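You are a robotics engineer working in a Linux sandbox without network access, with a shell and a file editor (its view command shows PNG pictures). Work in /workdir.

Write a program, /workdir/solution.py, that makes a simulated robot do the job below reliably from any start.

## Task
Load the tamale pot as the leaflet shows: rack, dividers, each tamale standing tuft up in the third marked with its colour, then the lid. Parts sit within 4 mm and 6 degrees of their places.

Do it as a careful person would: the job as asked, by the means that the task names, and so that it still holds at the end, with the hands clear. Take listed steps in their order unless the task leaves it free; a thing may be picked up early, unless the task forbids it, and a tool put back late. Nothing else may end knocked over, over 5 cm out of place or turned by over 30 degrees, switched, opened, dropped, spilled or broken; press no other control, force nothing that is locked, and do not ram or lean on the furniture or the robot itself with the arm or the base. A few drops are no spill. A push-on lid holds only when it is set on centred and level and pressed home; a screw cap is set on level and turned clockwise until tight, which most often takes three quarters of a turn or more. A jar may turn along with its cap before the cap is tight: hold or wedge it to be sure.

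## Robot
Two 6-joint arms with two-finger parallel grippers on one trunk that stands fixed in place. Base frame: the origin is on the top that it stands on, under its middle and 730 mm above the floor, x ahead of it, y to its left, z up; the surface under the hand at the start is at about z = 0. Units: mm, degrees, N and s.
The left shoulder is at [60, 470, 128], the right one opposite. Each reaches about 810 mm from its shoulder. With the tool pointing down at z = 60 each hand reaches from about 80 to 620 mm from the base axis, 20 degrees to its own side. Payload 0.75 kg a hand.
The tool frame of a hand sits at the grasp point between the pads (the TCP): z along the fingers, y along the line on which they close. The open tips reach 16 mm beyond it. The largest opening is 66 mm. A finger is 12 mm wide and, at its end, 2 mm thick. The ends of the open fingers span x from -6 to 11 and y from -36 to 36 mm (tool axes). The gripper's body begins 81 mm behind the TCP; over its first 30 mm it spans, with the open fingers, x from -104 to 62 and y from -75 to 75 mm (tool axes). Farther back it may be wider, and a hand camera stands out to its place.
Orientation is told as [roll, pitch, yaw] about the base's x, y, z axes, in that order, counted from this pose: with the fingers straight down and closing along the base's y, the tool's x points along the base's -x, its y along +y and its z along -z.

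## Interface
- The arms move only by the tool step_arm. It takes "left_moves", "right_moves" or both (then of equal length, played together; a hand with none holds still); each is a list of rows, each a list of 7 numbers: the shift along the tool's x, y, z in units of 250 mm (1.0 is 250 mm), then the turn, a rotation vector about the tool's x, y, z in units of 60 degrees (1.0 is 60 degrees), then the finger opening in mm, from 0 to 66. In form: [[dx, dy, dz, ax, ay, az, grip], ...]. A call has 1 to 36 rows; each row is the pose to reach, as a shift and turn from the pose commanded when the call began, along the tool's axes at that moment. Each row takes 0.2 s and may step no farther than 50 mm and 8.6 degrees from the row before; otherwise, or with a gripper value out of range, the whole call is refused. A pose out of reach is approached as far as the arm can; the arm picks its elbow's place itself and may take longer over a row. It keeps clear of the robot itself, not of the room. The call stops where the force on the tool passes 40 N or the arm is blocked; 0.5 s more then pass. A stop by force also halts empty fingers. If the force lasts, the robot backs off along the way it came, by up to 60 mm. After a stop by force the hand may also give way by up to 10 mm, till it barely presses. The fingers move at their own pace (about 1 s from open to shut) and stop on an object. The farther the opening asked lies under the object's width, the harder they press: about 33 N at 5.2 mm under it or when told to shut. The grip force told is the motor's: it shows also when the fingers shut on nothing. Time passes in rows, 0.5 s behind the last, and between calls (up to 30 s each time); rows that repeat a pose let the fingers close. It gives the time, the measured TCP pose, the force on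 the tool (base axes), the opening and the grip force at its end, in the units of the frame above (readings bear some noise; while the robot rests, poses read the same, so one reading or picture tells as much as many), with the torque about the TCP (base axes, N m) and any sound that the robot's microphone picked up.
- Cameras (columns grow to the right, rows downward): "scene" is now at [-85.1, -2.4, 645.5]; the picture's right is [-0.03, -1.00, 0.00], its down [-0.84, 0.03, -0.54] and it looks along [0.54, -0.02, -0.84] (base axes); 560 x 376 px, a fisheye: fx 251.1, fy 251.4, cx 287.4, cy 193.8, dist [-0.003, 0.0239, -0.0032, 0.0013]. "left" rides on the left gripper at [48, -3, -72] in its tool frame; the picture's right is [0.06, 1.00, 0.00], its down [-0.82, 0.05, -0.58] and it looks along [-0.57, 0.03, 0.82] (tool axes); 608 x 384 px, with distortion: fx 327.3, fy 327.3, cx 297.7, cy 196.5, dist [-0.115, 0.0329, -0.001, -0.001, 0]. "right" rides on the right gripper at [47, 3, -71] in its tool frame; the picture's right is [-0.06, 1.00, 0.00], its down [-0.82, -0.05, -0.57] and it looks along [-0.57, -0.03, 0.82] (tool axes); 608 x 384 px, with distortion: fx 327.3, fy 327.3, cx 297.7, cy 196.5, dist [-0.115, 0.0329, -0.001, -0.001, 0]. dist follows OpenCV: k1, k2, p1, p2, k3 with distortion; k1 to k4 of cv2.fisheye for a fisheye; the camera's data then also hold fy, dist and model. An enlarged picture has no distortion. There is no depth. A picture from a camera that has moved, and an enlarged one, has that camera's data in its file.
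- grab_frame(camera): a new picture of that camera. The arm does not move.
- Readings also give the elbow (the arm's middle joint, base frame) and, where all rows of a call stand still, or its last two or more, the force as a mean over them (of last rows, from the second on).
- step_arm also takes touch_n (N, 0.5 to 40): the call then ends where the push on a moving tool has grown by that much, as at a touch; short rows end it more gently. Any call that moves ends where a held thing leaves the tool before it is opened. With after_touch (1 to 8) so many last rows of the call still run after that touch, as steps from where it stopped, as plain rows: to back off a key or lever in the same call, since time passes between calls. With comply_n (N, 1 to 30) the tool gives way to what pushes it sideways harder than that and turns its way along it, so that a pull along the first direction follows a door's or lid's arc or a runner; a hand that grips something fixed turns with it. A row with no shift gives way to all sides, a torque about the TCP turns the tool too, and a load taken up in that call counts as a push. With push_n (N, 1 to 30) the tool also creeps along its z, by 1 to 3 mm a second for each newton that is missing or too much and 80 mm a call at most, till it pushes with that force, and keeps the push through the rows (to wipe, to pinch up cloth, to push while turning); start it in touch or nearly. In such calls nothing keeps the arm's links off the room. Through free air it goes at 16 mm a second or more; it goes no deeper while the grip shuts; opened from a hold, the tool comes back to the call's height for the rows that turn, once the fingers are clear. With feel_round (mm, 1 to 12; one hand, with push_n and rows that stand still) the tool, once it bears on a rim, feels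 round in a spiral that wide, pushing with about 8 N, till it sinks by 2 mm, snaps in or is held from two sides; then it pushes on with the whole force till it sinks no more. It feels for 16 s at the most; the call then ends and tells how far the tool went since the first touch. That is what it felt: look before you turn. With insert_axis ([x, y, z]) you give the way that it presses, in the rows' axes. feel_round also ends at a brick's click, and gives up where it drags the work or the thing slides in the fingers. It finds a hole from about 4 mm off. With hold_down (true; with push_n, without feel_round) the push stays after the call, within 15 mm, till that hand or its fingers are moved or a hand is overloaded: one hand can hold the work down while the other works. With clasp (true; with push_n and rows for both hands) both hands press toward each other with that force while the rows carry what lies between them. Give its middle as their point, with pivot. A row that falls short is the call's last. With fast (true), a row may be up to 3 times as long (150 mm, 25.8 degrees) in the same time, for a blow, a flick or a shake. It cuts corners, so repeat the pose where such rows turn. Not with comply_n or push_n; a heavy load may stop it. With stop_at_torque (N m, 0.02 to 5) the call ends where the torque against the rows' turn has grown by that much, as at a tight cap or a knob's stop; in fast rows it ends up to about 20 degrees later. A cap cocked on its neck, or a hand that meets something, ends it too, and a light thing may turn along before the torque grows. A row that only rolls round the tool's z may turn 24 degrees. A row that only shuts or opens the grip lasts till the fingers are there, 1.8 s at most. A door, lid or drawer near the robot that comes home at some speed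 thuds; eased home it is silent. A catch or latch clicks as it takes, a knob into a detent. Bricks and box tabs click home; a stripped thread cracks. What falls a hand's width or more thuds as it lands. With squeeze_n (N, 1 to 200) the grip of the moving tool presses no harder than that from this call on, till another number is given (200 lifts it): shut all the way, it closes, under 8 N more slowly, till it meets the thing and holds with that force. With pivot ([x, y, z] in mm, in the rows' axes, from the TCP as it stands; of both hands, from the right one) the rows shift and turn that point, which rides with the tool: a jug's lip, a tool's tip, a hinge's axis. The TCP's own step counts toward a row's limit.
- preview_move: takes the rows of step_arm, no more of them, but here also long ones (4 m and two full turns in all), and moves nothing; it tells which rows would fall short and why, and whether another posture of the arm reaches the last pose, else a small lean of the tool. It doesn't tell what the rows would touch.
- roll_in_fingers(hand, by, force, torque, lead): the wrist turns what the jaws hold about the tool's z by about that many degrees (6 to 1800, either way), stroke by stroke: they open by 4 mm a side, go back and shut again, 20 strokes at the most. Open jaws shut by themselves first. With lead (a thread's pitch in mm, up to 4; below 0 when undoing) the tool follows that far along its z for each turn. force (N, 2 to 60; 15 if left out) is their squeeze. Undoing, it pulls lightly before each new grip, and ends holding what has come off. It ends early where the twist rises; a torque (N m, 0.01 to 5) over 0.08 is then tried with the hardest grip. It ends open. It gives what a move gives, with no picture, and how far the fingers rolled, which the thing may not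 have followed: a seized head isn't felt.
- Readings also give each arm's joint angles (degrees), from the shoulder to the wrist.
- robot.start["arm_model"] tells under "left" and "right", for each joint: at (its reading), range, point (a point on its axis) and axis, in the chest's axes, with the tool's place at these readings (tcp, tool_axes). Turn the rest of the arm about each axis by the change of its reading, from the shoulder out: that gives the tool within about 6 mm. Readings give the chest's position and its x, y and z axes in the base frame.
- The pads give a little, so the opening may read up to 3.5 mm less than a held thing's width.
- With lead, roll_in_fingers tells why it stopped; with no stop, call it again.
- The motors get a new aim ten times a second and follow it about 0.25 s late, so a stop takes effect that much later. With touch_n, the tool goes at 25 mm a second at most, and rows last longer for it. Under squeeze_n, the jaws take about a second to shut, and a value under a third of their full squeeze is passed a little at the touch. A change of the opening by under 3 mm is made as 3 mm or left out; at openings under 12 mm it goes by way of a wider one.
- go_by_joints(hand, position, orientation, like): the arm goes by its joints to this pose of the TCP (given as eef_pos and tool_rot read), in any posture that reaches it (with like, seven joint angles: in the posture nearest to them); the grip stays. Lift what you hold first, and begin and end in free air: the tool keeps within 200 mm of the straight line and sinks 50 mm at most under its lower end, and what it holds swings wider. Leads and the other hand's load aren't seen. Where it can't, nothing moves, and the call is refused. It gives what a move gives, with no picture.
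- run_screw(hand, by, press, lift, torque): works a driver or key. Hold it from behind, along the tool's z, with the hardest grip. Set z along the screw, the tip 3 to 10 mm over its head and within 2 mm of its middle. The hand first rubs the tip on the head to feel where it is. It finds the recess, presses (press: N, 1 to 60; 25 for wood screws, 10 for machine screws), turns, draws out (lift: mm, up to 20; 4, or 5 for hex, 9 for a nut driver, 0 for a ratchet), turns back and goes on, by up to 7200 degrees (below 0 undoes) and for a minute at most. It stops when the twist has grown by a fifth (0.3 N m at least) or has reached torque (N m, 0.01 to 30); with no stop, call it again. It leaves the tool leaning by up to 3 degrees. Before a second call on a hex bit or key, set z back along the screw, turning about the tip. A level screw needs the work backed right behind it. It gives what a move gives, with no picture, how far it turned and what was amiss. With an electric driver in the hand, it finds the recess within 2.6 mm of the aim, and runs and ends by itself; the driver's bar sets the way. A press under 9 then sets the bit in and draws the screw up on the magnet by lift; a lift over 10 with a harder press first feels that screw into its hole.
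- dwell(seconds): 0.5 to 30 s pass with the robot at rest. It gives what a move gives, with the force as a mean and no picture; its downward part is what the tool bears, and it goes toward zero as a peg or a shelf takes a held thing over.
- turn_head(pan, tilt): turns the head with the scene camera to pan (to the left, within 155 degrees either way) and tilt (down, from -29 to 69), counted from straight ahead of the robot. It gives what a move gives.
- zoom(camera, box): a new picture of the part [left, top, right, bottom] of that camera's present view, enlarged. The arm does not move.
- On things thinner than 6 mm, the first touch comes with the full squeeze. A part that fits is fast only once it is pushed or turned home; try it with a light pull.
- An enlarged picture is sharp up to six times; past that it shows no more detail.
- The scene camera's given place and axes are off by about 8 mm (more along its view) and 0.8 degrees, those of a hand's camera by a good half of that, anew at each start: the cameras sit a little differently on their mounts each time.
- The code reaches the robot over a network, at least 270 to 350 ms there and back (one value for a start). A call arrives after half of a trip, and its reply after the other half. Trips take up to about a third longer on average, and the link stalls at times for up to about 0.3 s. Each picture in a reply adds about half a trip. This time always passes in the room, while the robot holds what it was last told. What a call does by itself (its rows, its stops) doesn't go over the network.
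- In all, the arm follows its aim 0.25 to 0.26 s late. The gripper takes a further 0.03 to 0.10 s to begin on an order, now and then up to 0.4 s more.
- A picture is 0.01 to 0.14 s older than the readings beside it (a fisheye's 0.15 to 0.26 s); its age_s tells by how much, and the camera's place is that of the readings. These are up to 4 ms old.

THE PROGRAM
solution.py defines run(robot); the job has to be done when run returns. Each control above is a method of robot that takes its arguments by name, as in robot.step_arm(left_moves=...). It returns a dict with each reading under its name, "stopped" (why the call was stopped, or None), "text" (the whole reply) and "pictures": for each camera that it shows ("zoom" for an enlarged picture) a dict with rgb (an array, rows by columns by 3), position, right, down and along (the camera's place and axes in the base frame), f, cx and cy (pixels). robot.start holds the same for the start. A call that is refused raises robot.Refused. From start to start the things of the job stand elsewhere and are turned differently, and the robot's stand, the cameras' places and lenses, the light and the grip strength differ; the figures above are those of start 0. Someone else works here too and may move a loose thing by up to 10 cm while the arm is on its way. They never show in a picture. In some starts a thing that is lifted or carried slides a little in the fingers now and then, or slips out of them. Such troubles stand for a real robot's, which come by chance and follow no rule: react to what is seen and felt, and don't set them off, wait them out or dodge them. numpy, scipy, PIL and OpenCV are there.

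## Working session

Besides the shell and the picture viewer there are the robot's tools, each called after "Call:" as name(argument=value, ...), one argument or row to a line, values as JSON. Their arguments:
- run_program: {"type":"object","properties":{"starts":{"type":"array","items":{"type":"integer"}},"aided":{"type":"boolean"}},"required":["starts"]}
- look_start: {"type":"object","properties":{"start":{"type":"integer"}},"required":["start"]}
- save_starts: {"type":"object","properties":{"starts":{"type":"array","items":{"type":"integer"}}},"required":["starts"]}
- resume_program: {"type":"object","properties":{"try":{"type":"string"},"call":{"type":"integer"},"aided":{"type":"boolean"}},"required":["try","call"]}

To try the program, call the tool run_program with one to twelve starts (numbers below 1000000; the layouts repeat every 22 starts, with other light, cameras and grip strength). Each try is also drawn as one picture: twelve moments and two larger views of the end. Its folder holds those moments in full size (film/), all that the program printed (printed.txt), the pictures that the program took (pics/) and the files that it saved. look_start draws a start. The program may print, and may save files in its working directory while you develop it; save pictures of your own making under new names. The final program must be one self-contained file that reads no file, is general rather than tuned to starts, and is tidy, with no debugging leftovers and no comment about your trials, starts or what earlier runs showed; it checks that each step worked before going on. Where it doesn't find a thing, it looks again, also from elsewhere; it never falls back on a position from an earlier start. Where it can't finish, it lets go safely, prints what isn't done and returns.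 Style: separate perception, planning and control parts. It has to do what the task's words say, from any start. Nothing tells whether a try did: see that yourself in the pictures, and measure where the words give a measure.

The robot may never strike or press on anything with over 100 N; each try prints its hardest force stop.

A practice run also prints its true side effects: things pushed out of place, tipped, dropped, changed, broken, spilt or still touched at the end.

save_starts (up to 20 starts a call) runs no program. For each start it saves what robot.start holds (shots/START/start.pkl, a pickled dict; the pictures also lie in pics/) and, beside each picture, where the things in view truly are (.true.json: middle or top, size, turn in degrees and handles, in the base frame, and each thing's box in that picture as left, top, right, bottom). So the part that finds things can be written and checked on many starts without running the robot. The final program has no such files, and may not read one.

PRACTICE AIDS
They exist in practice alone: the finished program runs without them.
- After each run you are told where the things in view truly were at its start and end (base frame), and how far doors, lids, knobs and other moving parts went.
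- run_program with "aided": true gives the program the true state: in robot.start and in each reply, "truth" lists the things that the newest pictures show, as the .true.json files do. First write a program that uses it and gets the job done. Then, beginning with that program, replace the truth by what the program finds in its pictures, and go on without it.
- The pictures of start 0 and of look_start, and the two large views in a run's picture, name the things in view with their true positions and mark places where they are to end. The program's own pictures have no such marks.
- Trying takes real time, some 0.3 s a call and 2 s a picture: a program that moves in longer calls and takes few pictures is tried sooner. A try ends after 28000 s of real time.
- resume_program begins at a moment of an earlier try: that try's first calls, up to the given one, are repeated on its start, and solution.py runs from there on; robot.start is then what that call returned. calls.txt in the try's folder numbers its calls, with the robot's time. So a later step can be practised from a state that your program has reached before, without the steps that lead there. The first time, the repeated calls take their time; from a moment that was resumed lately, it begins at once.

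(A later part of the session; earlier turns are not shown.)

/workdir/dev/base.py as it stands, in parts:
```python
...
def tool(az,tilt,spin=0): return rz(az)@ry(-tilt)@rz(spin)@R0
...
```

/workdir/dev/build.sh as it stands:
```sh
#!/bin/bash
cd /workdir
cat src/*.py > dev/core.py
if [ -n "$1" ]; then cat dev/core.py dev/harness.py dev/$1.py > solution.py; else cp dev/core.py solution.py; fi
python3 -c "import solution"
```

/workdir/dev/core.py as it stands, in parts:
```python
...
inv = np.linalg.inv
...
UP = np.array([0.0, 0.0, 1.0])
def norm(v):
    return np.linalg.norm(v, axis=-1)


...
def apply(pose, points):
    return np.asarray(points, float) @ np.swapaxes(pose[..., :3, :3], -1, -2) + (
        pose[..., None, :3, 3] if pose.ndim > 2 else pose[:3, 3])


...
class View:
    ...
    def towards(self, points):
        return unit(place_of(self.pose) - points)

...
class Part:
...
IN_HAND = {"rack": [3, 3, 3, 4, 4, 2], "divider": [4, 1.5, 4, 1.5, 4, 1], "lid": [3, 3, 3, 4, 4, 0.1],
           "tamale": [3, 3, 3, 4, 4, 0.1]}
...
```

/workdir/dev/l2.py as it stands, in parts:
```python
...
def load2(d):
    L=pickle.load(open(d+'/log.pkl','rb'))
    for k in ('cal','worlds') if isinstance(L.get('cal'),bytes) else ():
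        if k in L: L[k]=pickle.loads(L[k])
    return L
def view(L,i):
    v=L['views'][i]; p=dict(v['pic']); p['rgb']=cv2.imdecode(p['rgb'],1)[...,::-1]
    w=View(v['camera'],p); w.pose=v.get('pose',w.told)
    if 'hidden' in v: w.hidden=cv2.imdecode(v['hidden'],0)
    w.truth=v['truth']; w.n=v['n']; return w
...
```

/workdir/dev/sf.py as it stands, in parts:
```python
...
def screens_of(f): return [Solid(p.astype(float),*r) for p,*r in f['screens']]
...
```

```bash
cd /workdir && cat dev/t35.py; sed -n 1,5p runs/015_start1/calls.txt; awk '{n=substr($1,2)+0} n>=285 && n<=420' runs/015_start1/debug.txt | cut -c1-200 | head -150
```

```text
from lg import *
R=pickle.load(open('/tmp/rows.pkl','rb'))
L=pickle.load(open('/workdir/runs/015_start2/log.pkl','rb')); s=L['start']; del L
ch={h:Chain(s['arm_model'][h],np.array(s['chest position'])) for h in HANDS}
for run in range(6):
  rows=[]
  for r in R:
    if r['run']==run and r['hand']=='right' and np.abs(r['dq'][[1,2,4]]).min()>1.5 and (np.sign(r['dq'])==np.sign(r['dlast']))[[1,2,4]].all():
        c=ch[r['hand']]; lev=np.array([1,r['e'],r['t']]); w=np.where(np.abs(r['dlast'])>0.06,np.sign(r['dlast']),np.sign(r['dq']))
        true=r['q']+lev@Arm.SAG+w*(lev@Arm.FRICTION)
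        E=c.pose(true)@inv(c.pose(r['aim'])); rows.append([r['n'],*place_of(c.pose(true)-c.pose(r['aim'])),*to_step(E)[3:]])
  rows=np.array(rows); print('run',run)
  for lo in range(0,1200,100):
      k=(rows[:,0]>=lo)&(rows[:,0]<lo+100)
      if k.sum()>2: print('  ',lo,k.sum(),np.median(rows[k,1:],0),rows[k,1:].std(0))
1 0.9 s go_by_joints
2 3.0 s step_arm
3 4.0 s go_by_joints
4 6.1 s step_arm
5 7.6 s turn_head
#285 468s     travel left [300. 560. 340.] miss [-0.5  2.2  0.5] w 44.6
#286 472s     travel right [ 244. -212.  169.] miss [1.4 1.8 4.3] w 45.1
#287 472s   pot v111 153 0.96 [-0.  -0.1 -0. ]
#288 472s   fit73 take red tamale 48 0.74 x1 d [ 0.6 -0.4 -1.8  0.1  0.5  0. ] true [ 271. -179.   59.] err [-0.1  0.1 -1.7] tilt 0.7/0
#289 475s     straight z 131 miss [0.4 1.  1.1] [ 0.1 -0.2  0.1] w 45.1 F [ 0.9 -0.7  2.9]
#290 475s   fit74 take red tamale 45 0.56 x1 d [-0.1  0.4  0.2  0.1  0.2  0. ] true [ 271. -179.   59.] err [-0.4  0.3 -1.5] tilt 0.9/0
#291 477s     straight z 107 miss [ 1.1 -1.1  1.7] [-0.  -0.4 -0.2] w 45.1 F [0.6 0.  2.9]
#292 478s     straight z 107 miss [0.3 1.  0.4] [ 0.2 -0.4  0.3] w 45.1 F [-1.9 -0.5  2. ]
#293 481s   grip 0 {'squeeze_n': 6} width 18.5 force 4.6
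#294 483s     straight z 141 miss [ 0.1  0.3 -1.1] [-0.   0.1  0.2] w 18.5 F [ 0.7  1.3 -5.4]
#295 486s     travel right [321.  57. 265.] miss [ 1.   2.8 -3.3] w 18.5
#297 486s   fit75 measure_load2 red tamale 84 0.47 x10 d [ 0.6 -0.  -0.4 -1.   0.6  0. ] true [324.  66. 215.] err [ 1.1  1.  -2.7] tilt 1.3/1
#297 486s   fit76 measure_load1 red tamale 49 0.71 x1 d [ 1.9  0.2 -2.1 -0.4  1.6  0. ] true [324.  66. 215.] err [ 1.6  2.8 -4.8] tilt 2.7/1
#298 491s     straight z 259 miss [ 2.8  0.8 -3.2] [-0.3 -0.1  0. ] w 18.5 F [ 5.9 10.5  4.5]
#299 492s     straight z 259 miss [ 1.  -0.  -2.8] [-0.4  0.1  0.1] w 18.5 F [4.2 7.1 0.8]
#300 493s     straight z 259 miss [ 0.6 -0.  -2.5] [-0.3  0.   0.1] w 18.5 F [2.9 6.5 0.3]
#301 493s   fit77 has_slid1 red tamale 47 0.68 x1 d [ 1.8  0.4 -2.7  0.2  1.4 -0. ] true [323.  63. 209.] err [ 1.8  2.4 -4.7] tilt 1.7/2
#302 496s     straight z 209 miss [-0.2 -0.2 -2.3] [-0.4  0.3  0.2] w 18.5 F [ 6.1 10.4  1.3]
#303 497s     straight z 209 miss [ 0.8 -0.5 -2.5] [-0.2  0.1 -0.3] w 18.5 F [ 6.2 10.7  2.4]
#304 497s   fit78 has_slid1 red tamale 47 0.68 x1 d [ 1.4  0.5 -2.4  0.4  0.4  0. ] true [323.  62. 158.] err [ 1.6  2.6 -3.4] tilt 0.7/2
#305 500s     straight z 172 miss [ 0.2 -1.3 -0.9] [ 0.   0.  -0.2] w 18.5 F [1.4 1.9 1.4]
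#306 500s   fit79 has_slid1 red tamale 34 0.63 x1 d [ 1.4  0.4 -3.   1.7  2.1 -0. ] true [323.  62. 123.] err [ 1.2  1.8 -4.3] tilt 2.7/2
#307 502s     straight z 135 miss [1.3 0.2 7. ] [ 0.9 -0.4 -0.3] w 18.5 F [1.2 3.3 7.3]
#307 502s RETRY
#308 506s     straight z 265 miss [ 1.2 -2.3  1.3] [ 0.1  0.1 -0.2] w 18.5 F [-5.8 -9.4 -5.7]
#309 506s   pot v119 113 0.71 [-0.  -0.1 -0. ]
#310 507s     travel right [321.  56. 265.] miss [ 1.5 -2.1  0.7] w 18.5
#312 507s   fit80 measure_load2 red tamale 97 0.54 x10 d [-0.3 -0.  -0.2 -0.3 -1.3 -0.3] true [324.  61. 219.] err [ 1.3  0.6 -2.4] tilt 1.5/2
#312 507s   fit81 measure_load1 red tamale 47 0.68 x1 d [ 1.7  0.3 -2.7 -0.2  3.   0. ] true [324.  61. 219.] err [ 1.7  2.3 -5.1] tilt 1.6/2
#313 512s     straight z 259 miss [-0.1 -1.1  1.1] [-0.  -0.1  0.1] w 18.5 F [-5.5 -8.1 -5.9]
#314 512s   fit82 has_slid1 red tamale 46 0.67 x1 d [ 2.2  0.4 -2.6  0.2  2.7 -0. ] true [323.  62. 213.] err [ 1.2  2.8 -4.9] tilt 2.7/1
#315 514s     straight z 209 miss [ 0.4  0.1 -1.7] [0.  0.2 0.1] w 18.5 F [ 6.2 10.5  1.7]
#316 514s   fit83 has_slid1 red tamale 48 0.68 x1 d [ 1.4  0.3 -3.4  0.7  2.2  0. ] true [323.  63. 158.] err [ 1.3  2.3 -3.6] tilt 2.4/1
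#317 517s     straight z 172 miss [-0.1  0.  -1.4] [0.1 0.  0.1] w 18.5 F [-1.3 -1.8 -0.2]
#318 517s   fit84 has_slid1 red tamale 37 0.69 x1 d [ 1.7  0.8 -2.7  0.9  2.4 -0. ] true [323.  63. 123.] err [ 0.6  2.7 -4.5] tilt 2.6/1
#319 520s     straight z 135 miss [0.7 0.3 5.5] [ 0.8 -0.2 -0. ] w 18.5 F [1.2 2.5 6.8]
#320 521s   grip 28 {} width 27.4 force 0.0
#321 523s     straight z 164 miss [ 0.4 -0.9  0.4] [ 0.1 -0.2 -0. ] w 27.4 F [ 4.5  8.9 -0.5]
#322 524s     straight z 201 miss [-0.3 -0.   1.3] [ 0.3 -0.2 -0.1] w 45.4 F [3.1 6.6 1. ]
#323 524s   fit85 check red tamale 43 0.81 x1 d [ 0.4  2.6  1.3  1.6  1.4 -0. ] true [322.  65.  89.] err [-0.4  0.  -0.2] tilt 2.1/0
#323 524s TAKE red tamale right  cost 5.7 lean 25 [ 437. -380.    9.] -> [350.  28.  38.]
#324 528s     travel right [ 405. -386.  172.] miss [3.4 0.9 3.2] w 45.4
#325 528s   pot v126 147 0.92 [-0.3 -0.1  0.1]
#326 528s   fit86 take red tamale 48 0.76 x1 d [-2.6  0.3 -1.3  0.   0.4  0. ] true [ 440. -376.   59.] err [-3.3 -0.6 -1.1] tilt 0.5/0
#327 532s     straight z 133 miss [1.1 0.4 2.5] [ 0.1 -0.4  0. ] w 45.4 F [0.4 0.3 2.9]
#328 532s   fit87 take red tamale 55 0.62 x1 d [ 1.3 -0.  -1.6 -0.1  0.1  0. ] true [ 440. -376.   59.] err [-2.  -0.4 -2.7] tilt 0.6/0
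#329 534s     straight z 106 miss [ 1.1 -1.4  1.1] [-0.2 -0.5 -0.1] w 45.4 F [0.6 0.1 2. ]
#330 535s     straight z 106 miss [-0.2 -0.3  0.7] [-0.1 -0.1 -0. ] w 45.4 F [-4.4 -1.6 -1.1]
#331 538s   grip 0 {'squeeze_n': 6} width 19.2 force 4.5
#332 540s     straight z 142 miss [-1.1 -0.5  0.2] [-0.2  0.1  0. ] w 19.2 F [ 1.4  0.2 -5.6]
#333 544s     travel right [348.  26. 267.] miss [-3.  -1.9 -1.4] w 19.2
#335 544s   fit88 measure_load2 red tamale 106 0.54 x1 d [ 0.7  0.  -0.8 -0.3 -0.7 -0. ] true [347.  31. 216.] err [ 1.4 -0.4 -2.3] tilt 0.2/1
#335 544s   fit89 measure_load1 red tamale 61 0.73 x1 d [ 1.6  0.1 -2.7 -0.1  2.5 -0. ] true [347.  31. 216.] err [ 2.1  1.  -4.9] tilt 2.3/1
#336 546s     straight z 261 miss [ 0.3 -1.5  0.3] [ 0.  -0.  -0.3] w 19.2 F [-4.5 -8.1 -5. ]
#337 547s     straight z 261 miss [-1.1  0.1 -1.2] [-0.2  0.1 -0.1] w 19.2 F [-5.5 -9.5 -6. ]
#338 547s   fit90 has_slid1 red tamale 63 0.77 x1 d [ 1.   0.8 -2.2 -0.2  2.6  0. ] true [348.  32. 211.] err [ 2.1  1.4 -4.8] tilt 2.8/1
#339 550s     straight z 211 miss [ 0.9  0.7 -1. ] [-0.2  0.   0.2] w 19.2 F [5.8 9.6 2.3]
#340 550s   fit91 has_slid1 red tamale 65 0.78 x1 d [ 0.2  0.4 -1.6  0.1  2.1 -0. ] true [351.  32. 160.] err [ 1.1  1.  -3.1] tilt 2.3/1
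#341 552s     straight z 174 miss [ 0.6  0.2 -0.7] [-0.1  0.1  0.1] w 19.2 F [5.5 8.8 1.2]
#342 552s   fit92 has_slid1 red tamale 48 0.68 x1 d [ 1.1  0.3 -1.9 -0.1  1.5 -0. ] true [351.  32. 124.] err [ 1.3  1.3 -4.1] tilt 1.6/1
#343 555s     straight z 137 miss [0.9 0.4 1.6] [-0.1  0.  -0.1] w 19.2 F [0.8 0.6 2.4]
#344 557s   grip 28 {} width 28.1 force 0.0
#345 558s     straight z 163 miss [-0.   0.5  1. ] [ 0.2 -0.1 -0. ] w 28.1 F [5.  8.4 1.1]
#346 560s     straight z 202 miss [ 2.2 -0.8  1.2] [ 0.1 -0.1 -0.2] w 45.1 F [ 0.5  1.6 -4.1]
#347 560s   fit93 check red tamale 43 0.77 x1 d [-0.7  0.3 -0.   0.5  1.3 -0. ] true [350.  31.  89.] err [ 0.8  0.6 -1.5] tilt 1.4/0
#347 560s TAKE pink tamale right  cost 7.4 lean 90 [ 545. -344.   19.] -> [ 450. -430.   20.]
#349 567s     travel right [ 589. -341.   97.] miss [-1.1  1.3 -5.4] w 63.1
#350 567s   pot v135 145 0.91 [-0.3 -0.1  0.1]
#351 567s   fit94 take pink tamale 87 0.95 x1 d [ 4.8 -1.2  0.5 -0.2  0.5 -0. ] true [ 599. -337.   19.] err [-1.7 -0.2 -3.9] tilt 89.7/90
#352 570s     straight z 50 miss [-1.1 -0.8 -1. ] [-0.1  0.  -0.2] w 63.1 F [-2.7 -0.2  2. ]
#353 570s   fit95 take pink tamale 80 0.87 x1 d [-0.4 -0.1 -0.2 -0.  -0.1  0. ] true [ 599. -337.   19.] err [-1.9 -0.4 -3.5] tilt 89.6/90
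#354 572s     straight z 22 miss [ 0.7 -0.1  2.8] [-0.   0.  -0.4] w 63.1 F [0.7 0.4 2.4]
#355 575s   grip 0 {'squeeze_n': 6} width 36.5 force 4.7
#356 577s     straight z 56 miss [ 0.6 -0.6 -0.1] [-0.1  0.3 -0.3] w 36.5 F [ 3.   0.6 -4. ]
#357 581s     travel right [ 450. -475.   66.] miss [-0.4  0.5  1.4] w 36.5
#359 581s   fit96 measure_load2 pink tamale 66 0.43 x10 d [-3.3  0.5 -0.8  0.4  0.6  0. ] true [ 454. -477.   64.] err [-1.5  2.3  0.1] tilt 90.6/90
#359 581s   fit97 measure_load1 pink tamale 53 0.80 x1 d [ 4.3 -1.2  3.8 -0.7 -0.9  0. ] true [ 454. -477.   64.] err [-2.7 -1.4 -4.2] tilt 89.8/90
#360 586s     straight z 37 miss [-0.1  1.   0.3] [ 0.1 -0.3  0. ] w 36.5 F [0.4 0.5 1.3]
#361 586s   fit98 has_slid1 pink tamale 51 0.78 x1 d [ 4.4 -1.5  3.3 -0.8 -1.   0. ] true [ 454. -477.   35.] err [-3.2 -1.3 -4.6] tilt 89.2/90
#362 588s     straight z 20 miss [0.3 0.1 1.4] [-0.3 -0.2 -0.1] w 36.5 F [0.4 0.3 1.6]
#363 589s   grip 46 {} width 45.6 force 0.1
#364 591s     straight z 49 miss [ 0.6 -0.3  1.5] [-0.  -0.2  0.2] w 45.6 F [ 0.4  0.  -2.9]
#365 593s     straight z 92 miss [-1.3  1.7  0.5] [-0.1 -0.4 -0. ] w 62.4 F [ 2.2 -0.5 -3.7]
#366 593s   fit99 check pink tamale 82 0.89 x1 d [ 4.4 -0.7  1.6 -0.5  0.3  0. ] true [ 455. -478.   19.] err [-3.3  0.4 -3.9] tilt 90.3/90
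#366 593s TAKE green tamale right PULL cost 6.5 lean 50 [ 199. -426.   20.] -> [ 293. -460.   20.]
#367 597s     travel right [ 199. -568.   80.] miss [ 1.7 -2.9  0.9] w 46.6
#368 597s   pot v142 147 0.92 [-0.3 -0.2  0.1]
#369 597s   fit100 take green tamale 41 0.67 x1 d [ 0.5 -1.8 -1.1 -0.6  0.5 -0. ] true [ 202. -473.   19.] err [-2.8  1.7 -0. ] tilt 90.5/90
#370 600s     straight z 47 miss [ 1.1 -0.2  1.3] [-0.2 -0.2  0.3] w 46.6 F [-0.4 -1.1  2.4]
#371 600s   fit101 take green tamale 43 0.93 x1 d [ 3.5  0.1 -1.9  0.6  0.6  0. ] true [ 202. -473.   19.] err [-2.7  3.6 -3.5] tilt 91.1/90
#372 602s     straight z 22 miss [ 2.4 -4.3  0.7] [-0.4 -0.7  0.5] w 46.6 F [ 1.2 -7.7  6.1]
#373 603s     straight z 22 miss [ 2.3 -4.6  0.2] [-1.1 -1.   0.1] w 46.3 F [ 4.2 -9.6 -2. ]
#374 604s     straight z 22 miss [ 2.2 -4.5  0.3] [-1.1 -1.  -0.1] w 46.1 F [ 4.2 -7.2  1.8]
#375 605s     straight z 22 miss [ 2.1 -4.5  0.2] [-1.  -1.  -0.1] w 46.1 F [ 2.7 -5.   2.4]
#376 606s     straight z 22 miss [ 2.  -4.5  0.3] [-1.  -1.  -0.1] w 46.1 F [ 2.5 -6.5  0.9]
#377 610s   grip 0 {'squeeze_n': 6} width 18.5 force 5.0
#378 611s     straight z 28 miss [ 0.7 -1.4  1.5] [-0.8 -0.2 -0.2] w 18.5 F [ 1.   0.9 -4.5]
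#379 614s     straight z 28 miss [-0.5 -0.1  2.3] [-0.3 -0.1 -0.2] w 18.5 F [-3.8  3.1 -0.2]
#380 615s     straight z 22 miss [ 0.2 -1.4  2.4] [-0.6 -0.4 -0. ] w 18.5 F [ 0.4 -0.6  1.8]
#381 616s   grip 28 {} width 27.4 force 0.1
#382 618s     straight z 45 miss [-0.5 -1.7  4.3] [-0.6  0.  -0.7] w 27.4 F [-0.1 -0.6 -4.6]
#383 619s     straight z 81 miss [-1.5 -2.5  3.7] [-0.3  0.1 -0.4] w 45.4 F [ 0.9  0.5 -3.5]
#384 619s   fit102 check green tamale 46 0.73 x1 d [ 1.  -4.6  1.6 -4.9  0.4 -0. ] true [ 293. -513.   19.] err [-2.   3.5 -3.2] tilt 91.0/90
#384 619s TAKE green tamale right PULL cost 6.3 lean 100 [ 132. -100.   19.] -> [ 143. -159.   19.]
#385 625s     travel right [  57. -101.   98.] miss [  0.9  -2.1 -10.1] w 45.4
#386 625s   pot v146 144 0.90 [-0.2 -0.2  0.1]
#387 625s   fit103 take green tamale 83 0.90 x1 d [-1.3  0.9 -0.6  0.2  0.5 -0. ] true [ 85. -97.  20.] err [-0.6  0.4 -2. ] tilt 89.3/90
#388 628s     straight z 56 miss [  2.6  -3.9 -11.2] [-2.  -0.7 -0.2] w 45.4 F [-0.1  0.1  3.7]
#389 628s   fit104 take green tamale 77 0.84 x1 d [ 0.8 -0.1 -0.1  0.1 -1.   0. ] true [ 85. -97.  20.] err [-0.5  0.3 -1.2] tilt 90.4/90
#390 630s     straight z 28 miss [  1.9  -3.3 -10.3] [-1.9 -0.5 -0.1] w 45.1 F [0.4 0.7 5.7]
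#391 631s     straight z 28 miss [ 1.6 -4.1 -9.3] [-1.6 -0.4 -0.3] w 45.4 F [ 0.8  6.9 -2.3]
#392 632s     straight z 28 miss [ 1.5 -3.5 -8.4] [-1.4 -0.4 -0.3] w 45.4 F [-0.3  0.7 -3.9]
#393 633s     straight z 28 miss [ 1.8 -2.4 -7.8] [-1.2 -0.4 -0.4] w 45.4 F [ 0.3  1.  -2.5]
#394 635s     straight z 28 miss [ 0.2 -1.4 -6.6] [-1.1 -0.3 -0.1] w 45.4 F [ 0.  -0.5 -3.3]
#395 638s   grip 0 {'squeeze_n': 6} width 19.2 force 5.8
#396 639s     straight z 28 miss [ 1.  -0.9 -4.7] [-0.7 -0.5 -0.1] w 19.2 F [-0.1 -0.7  0.3]
#397 642s     straight z 28 miss [ 0.  -2.  -5.4] [-0.8  0.  -0.2] w 18.2 F [0.4 5.7 1. ]
#398 643s     straight z 22 miss [-0.6 -1.2 -2.7] [-0.3 -0.3 -0.2] w 18.2 F [0.2 0.1 2.9]
#399 644s   grip 27 {} width 27.1 force 0.0
#400 646s     straight z 47 miss [ 0.5 -1.8 -5.8] [-1.1 -0.4 -0.3] w 27.1 F [-0.4  0.3 -4.3]
#401 647s     straight z 83 miss [-0.5 -2.8 -6.9] [-1.1 -0.3 -0.1] w 45.1 F [ 0.1  1.3 -4.1]
#402 647s   fit105 check green tamale 80 0.91 x1 d [1.5 3.9 0.  5.3 0.3 0. ] true [  94. -154.   19.] err [ 0.1  0.6 -1.8] tilt 90.4/90
#402 647s TAKE pink tamale right  cost 5.2 lean 45 [ 449. -432.   15.] -> [ 470. -480.    0.]
#403 652s     travel right [ 450. -531.   69.] miss [ 1.8 -1.8  9.1] w 63.1
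#404 652s   pot v150 147 0.92 [-0.3 -0.1  0.1]
#405 652s   fit106 take pink tamale 90 0.98 x1 d [ 0.4  0.6 -1.3  0.2  0.7  0. ] true [ 455. -478.   19.] err [-2.7  1.7 -4.4] tilt 91.0/90
#406 656s     straight z 38 miss [ 2.5 -0.6  7.2] [-0.4 -1.4  0.1] w 63.1 F [ 0.  -0.3  2.8]
#407 656s   fit107 take pink tamale 86 0.93 x1 d [-0.3 -0.1  0.7 -0.   0.3 -0. ] true [ 455. -478.   19.] err [-2.8  1.  -4.1] tilt 91.3/90
#408 658s     straight z 19 miss [2.4 0.4 5.1] [-0.4 -1.1  0. ] w 63.1 F [-1.9  1.6  1.8]
#409 659s     straight z 19 miss [ 1.6 -0.9  4.9] [-0.3 -0.6 -0.4] w 63.1 F [-3.5  2.4  1.3]
#410 660s     straight z 19 miss [ 1.4 -0.8  4.9] [-0.3 -0.9  0.1] w 63.1 F [-0.3  0.2  1. ]
#411 661s     straight z 19 miss [ 0.5 -0.8  3.1] [-0.2 -0.7  0.2] w 63.1 F [-2.9  0.8  2.1]
#412 662s     straight z 19 miss [ 0.8 -0.6  3.2] [-0.1 -0.5 -0.1] w 63.1 F [-2.4 -0.1  1.6]
#413 665s   grip 0 {'squeeze_n': 6} width 36.5 force 3.9
#414 667s     straight z 55 miss [ 0.7 -0.9  2.9] [-0.4 -0.4 -0.1] w 36.5 F [ 1.  -0.6 -4.2]
#415 671s     travel right [ 470. -474.   89.] miss [-2.9  0.1 -3. ] w 36.5
#417 671s   fit108 measure_load2 pink tamale NONE 60 0.34 x10 d [-1.6  1.1 -1.3  0.5  1.6  0. ] true [ 472. -473.   89.] err [-1.8 -1.1 -3.2] tilt 1.0/2
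#417 671s !! Setback: the pink tamale does not sit in the fingers as it should
#418 678s     travel right [ 450. -480.   55.] miss [ 0.5 -3.1  2.6] w 36.5
#420 678s   fit109 measure_load2 pink tamale 85 0.53 x10 d [-4.5  1.7  0.4  0.1 -2.2  0. ] true [ 456. -481.   56.] err [-1.6  0.4  1.1] tilt 88.4/89
#420 678s   fit110 measure_load1 pink tamale 48 0.75 x1 d [ 5.  -1.5  0.2 -0.1 -0.1  0. ] true [ 456. -481.   56.] err [-3.  0. -4.] tilt 88.3/89
```

```bash
cd /workdir && cat dev/st.py dev/p1.py dev/lg.py dev/l2.py dev/sf.py
```

```text
# statistics over runs: st.py 015
import re,sys,glob,numpy as np,collections
np.set_printoptions(suppress=True,linewidth=200,precision=2)
S=collections.defaultdict(list)
def vec(t): return np.array(t.split(),float)
seats=[]
for a in (180,60,-60):
    for r,b in ((66.3,-37),(66.3,37),(39.5,0)): seats.append((332+r*np.cos(np.radians(a+b)),-2+r*np.sin(np.radians(a+b))))
seats=np.array(seats)
for pre in sys.argv[1:]:
  for f in sorted(glob.glob(f'/workdir/runs/{pre}*/debug.txt')):
    for l in open(f):
        m=re.search(r'fit\d+ (\S+) (?:(?:pink|red|green) )?(\w+) (NONE )?(\d+) ([\d.]+) x(\d+) d \[(.*?)\] true \[(.*?)\] err \[(.*?)\] tilt ([\d.]+)/(\d+)',l)
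        if m:
            c,k,none,sup,sh,x,d,tr,err,t1,t2=m.groups()
            if k=='tamale' and (int(t2)>45): k='lying'
            S[c,k].append([bool(none),int(sup),float(sh),int(x),*vec(d),*vec(tr),*vec(err),float(t1),float(t2)])
for key in sorted(S):
    A=np.array(S[key]); ok=A[:,0]==0; B=A[ok]
    print('%-14s %-8s n %3d none %2d'%(*key,len(A),(~ok).sum()),'sup',np.percentile(B[:,1],[0,5,50]),'share',np.percentile(B[:,2],[0,5,50]),'multi %d'%(B[:,3]>1).sum(),'err mean',B[:,13:16].mean(0),'sd',B[:,13:16].std(0),'max',np.abs(B[:,13:16]).max(0),'tilt err sd %.1f max %.1f'%((B[:,16]-B[:,17]).std(),np.abs(B[:,16]-B[:,17]).max()))
A=np.array(S['check','tamale']); A=A[np.hypot(A[:,10]-332,A[:,11]+2)<90]
k=np.linalg.norm(A[:,None,10:12]-seats,axis=-1).argmin(1); E=A[:,10:12]-seats[k]
for i in range(9):
    e=E[k==i]
    if len(e): print('seat',i,seats[i],'n',len(e),'mean',e.mean(0),'sd',e.std(0),'max',np.linalg.norm(e,axis=1).max().round(1))
print('all',np.percentile(np.linalg.norm(E,axis=1),[50,90,99,100]))
from lg import *
import json
class Old(Chain): pass
C=cals(); cal=C[RUNS[1]]
chains={}
for h,c in cal.chains.items(): c.read_shoulder=c.shoulder; c.offsets=np.zeros(6); chains[h]=c
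def truth_of(n):
    T=[]
    for f in glob.glob(f'/workdir/shots/{n}/pics/*.true.json'):
        d=json.load(open(f)); d=d if isinstance(d,list) else d.get('things',d)
        for t in d:
            if not any(u['name']==t['name'] and norm(np.array(u['centre'])-t['centre'])<10 for u in T): T.append(t)
    return T
def world_of(T):
    w=World(robot_solids([c.shoulder for c in chains.values()]),POT_TRUE,dict(pink=180,red=60,green=-60),upright([337,-2,0]))
    w.seats=leaflet_seats(w.thirds)
    for t in T:
        c=np.array(t['centre'],float)
        if 'rack' in t['name']: w.loose.append(Part('rack',upright(c-[0,0,54],t['yaw']+90)))
        elif 'lid' in t['name']: w.loose.append(Part('lid',upright(c-[0,0,21.5])))
        elif 'divider' in t['name']: w.loose.append(Part('divider',upright(c-[0,0,49]))); w.stands.append(w.loose[-1].pose)
        elif t['name'].endswith('tamale'): w.loose.append(Part('tamale',tamale_truth(t),t['name'].split()[0]))
    for c in COLOURS:
        if w.missing(c+' tamale'): w.loose.append(Part('tamale',shift(470,0,9),c))
    return w
PARK={h:shift(300,sg*560,340)@pointing(sg*20,10) for h,sg in (('left',1),('right',-1))}
def sim(n,verbose=True,noisy=False):
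    rng=np.random.default_rng(n); CH={h:c.corrected(rng.normal(0,1,6)*[.7,.5,.5,2.5,2,2.5],rng.normal(0,1,3)*[3,3,1]) if noisy else c for h,c in chains.items()}
    w=world_of(truth_of(n%22)); rng.shuffle(w.loose); q={h:CH[h].joints(PARK[h]) for h in CH}; t00=time.time(); worst=0; moves=0
    while w.open_seats and moves<30:
        t0=time.time(); pl=next_transfer(w,CH); moves+=1
        if not pl: print(n,'NO PLAN',[(p.name,place_of(p.pose)) for p in w.loose]); break
        p=pl.part; ch=CH[pl.hand]; t1=time.time()
        a=pl.source@pl.grasp; b=pl.target@pl.grasp; sh=pl.shape; pull=sh is BY_THE_TUFT
        w1=plan_way(w.solids(),ch,q[pl.hand],backed(a,STAND_OFF),pl.opening)
        load=balls(apply(inv(pl.grasp),sh.balls[:,:3]),sh.balls[:,3])
        w2=[] if pull else plan_way(w.solids(p),ch,ch.joints(raised(a,35)),raised(b,hover_height(w,pl.target)),sh.width,p,pl.grasp)
        ga=arm_clearance(w.solids(),ch,ch.joints(a)[None],pl.opening)[0]; gb=arm_clearance(w.solids(p),ch,ch.joints(b)[None],sh.width+SNUG)[0]
        def ws(x): return 'NOWAY' if x is None else '/'.join(str(len(l)) for l in x)
        worst=max(worst,pl.cost)
        if verbose or w1 is None or w2 is None or pl.cost>10 or pull or (not pl.seat and (tilt_of(pl.target)>45 or not p.lies)): print(n,'%-12s %-5s %s cost %.1f lean %3.0f roll %.0f op %d'%(p.name,pl.hand,'PULL' if pull else 'seat' if pl.seat else 'lay' if tilt_of(pl.target)>45 else 'stand',pl.cost,180-tilt_of(pl.grasp),np.degrees(np.arcsin(abs(a[2,1]))),pl.opening),np.round(place_of(pl.source)),'%.1f'%ga,'->',np.round(place_of(pl.target)),'%.1f'%gb,ws(w1),ws(w2),'%.1f %.1f'%(t1-t0,time.time()-t1))
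        p.pose=pl.target; q[pl.hand]=ch.joints(backed(b,STAND_OFF))
        if pl.seat: w.loose.remove(p); pl.seat.part=p
    print(n,'done %d moves %.0fs worst %.1f failed %d'%(moves,time.time()-t00,worst,len(w.failed)),flush=True)
if __name__=='__main__':
    for n in sys.argv[2:]: sim(int(n),sys.argv[1]=='v',int(n)>=22)
import sys, pickle, glob, time
sys.path.insert(0,'/workdir/dev')
from core import *
from mont import mont
np.set_printoptions(suppress=True, linewidth=200, precision=2)
RUNS=sorted(glob.glob('/workdir/runs/01[01]_start*'))
def load(d):
    L=pickle.load(open(d+'/log.pkl','rb'))
    for v in L['views']:
        v['pic']=dict(v['pic']); v['pic']['rgb']=cv2.imdecode(v['pic']['rgb'],1)
    return L
def setup(L):
    s=L['start']; hands=('left','right')
    chains={h:Chain(s['arm_model'][h],np.array(s['chest position'])) for h in hands}
    mounts={h:inv(read_pose(s,h))@told_pose(s['pictures'][h]) for h in hands}
    return Calibration(chains,mounts)
def mk(cal,v):
    w=View(v["camera"],v["pic"]); w.pose=cal.camera_pose(v["camera"],w.told); return w
def dots(img,px,col=(255,255,0),k=1):
    for p in np.round(np.asarray(px).reshape(-1,2)*k+(k-1)/2).astype(int):
        if 0<=p[0]<img.shape[1] and 0<=p[1]<img.shape[0]: img[p[1],p[0]]=col
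    return img
POT_TRUE=upright([332,-2,9],0)
def cals(): return pickle.load(open('/workdir/dev/cals.pkl','rb'))
def all_truth(L):
    T=[]
    for tr in [L['start'].get('truth')]+[v['truth'] for v in L['views']]:
        for t in tr or []:
            if not any(u['name']==t['name'] and norm(np.array(u['centre'])-t['centre'])<10 for u in T): T.append(t)
    return T
def tamale_truth(t):
    c=np.array(t['centre'],float)
    if t['tilt']<45: return shift(c-[0,0,50])
    a=t['yaw']+90; want=-90 if c[1]<-440 and c[0]<560 else (180 if c[0]<200 else 0)
    if abs(wrap(a-want))>90: a+=180
    return shift(c)@turn('z',a)@turn('y',90)@shift(0,0,-50)
from lg import *
def load2(d):
    L=pickle.load(open(d+'/log.pkl','rb'))
    for k in ('cal','worlds') if isinstance(L.get('cal'),bytes) else ():
        if k in L: L[k]=pickle.loads(L[k])
    return L
def view(L,i):
    v=L['views'][i]; p=dict(v['pic']); p['rgb']=cv2.imdecode(p['rgb'],1)[...,::-1]
    w=View(v['camera'],p); w.pose=v.get('pose',w.told)
    if 'hidden' in v: w.hidden=cv2.imdecode(v['hidden'],0)
    w.truth=v['truth']; w.n=v['n']; return w
MID=dict(rack=54,divider=49,tamale=50,lid=21.5)
def centre_true(f,pose): return apply(POT_TRUE@inv(f['pot'])@pose,[0,0,MID[f['kind']]])
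def nearest(truth,kind,colour,c):
    T=[t for t in truth or [] if t['name'].endswith(kind) and (colour or '') in t['name']]
    return min(T,key=lambda t:norm(c-t['centre'])) if T else None
# show fits: sf.py run fitindex...
from l2 import *
def screens_of(f): return [Solid(p.astype(float),*r) for p,*r in f['screens']]
def outline(v,kind,pose):
    if kind=='tamale':
        pts=[silhouette(v,pose,TAMALE_PROFILE,np.arange(0,100,2.))[0],polar(10.8,np.arange(0,360,15),100),polar(20.4,np.arange(0,360,10),38)]
    elif kind=='divider': pts=[e[0] for e in divider_edges(0)]
    elif kind=='lid': pts=[polar(95.,np.arange(0,360,4),8),polar(14.,np.arange(0,360,15),43)]
    else: pts=[HOLES]
    return apply(pose,np.concatenate(pts))
def show(L,ks,out='/tmp/m.png',cols=3,scale=0.8):
    ims=[]
    for k in ks:
        f=L['fits'][k]
        for i in f['views']:
            v=view(L,i); im=v.rgb.astype(np.uint8).copy(); im[v.hidden>0]=im[v.hidden>0]*0.8
            for p in v.project(outline(v,f['kind'],f['pose'])): cv2.circle(im,tuple(int(x) for x in np.round(p)),1,(0,255,255),-1)
            cv2.putText(im,'%d v%d %s'%(k,i,f['caller']),(3,14),0,0.5,(255,255,0)); ims.append(im)
    mont(ims,cols,out,scale)
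if __name__=='__main__':
    L=load2('/workdir/runs/'+sys.argv[1]); show(L,[int(k) for k in sys.argv[2:]])
```

```bash
cd /workdir/dev && export OMP_NUM_THREADS=1 && ./build.sh none && cat > t36.py <<'EOF'
from sf import *
import collections
S=collections.defaultdict(list)
for run in range(6):
    L=load2('/workdir/runs/015_start%d'%run); ref=None
    for k,f in enumerate(L['fits']):
        if f['caller']=='measure_load1':
            ref=inv(f['pose'])@L['views'][f['views'][0]]['tool'] if f['ok'] or f['kind']=='divider' else None
        elif f['caller']=='has_slid1' and ref is not None:
            v=view(L,f['views'][0]); tool=L['views'][f['views'][0]]['tool']; before=tool@inv(ref); part=Part(f['kind'],before,f['colour'])
            fit={"rack": fit_rack, "divider": fit_divider, "lid": fit_lid, "tamale": partial(fit_tamale, colour=part.colour)}[part.kind]
            v.screens=screens_of(f)
            g=fit([v],before,IN_HAND[part.kind],7)
            pts=np.array([0*UP,part.middle,2*part.middle])
            a,b=apply(before,pts),apply(g.pose,pts)
            d=norm(np.cross(b-a,v.towards(a)))
            S[part.kind].append([run,k,g.support,g.share,*d,before[2,3]])
for kind,A in S.items():
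    A=np.array(A); print(kind,len(A)); print(np.percentile(A[:,2:],[0,5,50,90,99,100],axis=0)); print(A[np.argsort(-A[:,4:7].max(1))[:5]])
EOF
python3 t36.py
```

```text
rack 24
[[ 24.     0.55   0.14   0.22   0.29  85.56]
 [ 25.     0.57   0.22   0.29   0.3   86.83]
 [ 38.     0.68   0.62   0.51   0.67 110.49]
 [ 44.     0.71   1.32   1.19   1.12 134.01]
 [ 44.     0.71   1.95   1.8    1.82 135.14]
 [ 44.     0.71   2.12   1.97   1.97 135.46]]
[[  4.     9.    40.     0.71   2.12   1.97   1.97 133.96]
 [  5.    12.    40.     0.69   1.37   1.21   1.14  88.23]
 [  1.    10.    40.     0.69   1.33   1.22   1.03 116.27]
 [  5.    10.    38.     0.68   1.     1.12   1.32 116.63]
 [  3.    10.    24.     0.55   1.28   0.59   0.36 116.81]]
divider 76
[[  1.     0.14   0.14   0.08   0.04 101.08]
 [  3.     0.4    0.21   0.16   0.12 103.94]
 [  7.     0.92   0.63   0.52   0.57 131.39]
 [ 12.     1.     1.73   1.72   2.11 160.24]
 [ 14.     1.     2.69   2.98   4.03 164.04]
 [ 14.     1.     2.94   4.4    5.26 164.08]]
[[  5.    39.    10.     1.     2.94   4.4    5.26 104.25]
 [  2.    27.     6.     1.     0.52   2.5    3.62 152.33]
 [  4.    29.     4.     0.57   1.94   2.33   2.98 123.42]
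 [  2.    28.     6.     1.     0.74   1.96   2.72 132.57]
 [  4.    27.     3.     0.43   2.61   2.32   2.52 155.09]]
tamale 192
[[ 17.     0.46   0.11   0.12   0.07  13.62]
 [ 25.55   0.54   0.29   0.19   0.21  65.83]
 [ 48.     0.65   0.91   0.66   0.73 105.79]
 [ 57.9    0.75   2.26   1.54   1.65 157.19]
 [ 64.09   0.82   3.8    2.42   2.45 159.29]
 [ 65.     0.83   4.2    2.72   3.12 160.87]]
[[  0.   109.    24.     0.67   4.2    2.06   0.35  72.63]
 [  2.    71.    45.     0.62   4.1    1.52   2.21  72.81]
 [  2.    90.    23.     0.68   3.77   1.66   0.13  69.  ]
 [  0.    87.    34.     0.64   3.71   2.56   1.53  70.11]
 [  0.    54.    30.     0.61   3.69   1.04   1.26 108.48]]
lid 5
[[ 28.     0.81   0.16   0.18   0.19 155.84]
 [ 28.2    0.81   0.18   0.19   0.19 155.84]
 [ 30.     0.85   0.46   0.42   0.38 157.66]
 [ 38.     0.86   0.73   0.65   0.57 158.42]
 [ 38.     0.86   0.77   0.68   0.57 158.71]
 [ 38.     0.86   0.77   0.68   0.57 158.74]]
[[  4.   135.    38.     0.86   0.77   0.68   0.57 155.84]
 [  1.   338.    30.     0.83   0.66   0.62   0.57 157.94]
 [  0.   168.    28.     0.85   0.46   0.42   0.38 157.66]
 [  2.   165.    38.     0.86   0.23   0.21   0.19 155.88]
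 [  5.   135.    29.     0.81   0.16   0.18   0.21 158.74]]
```

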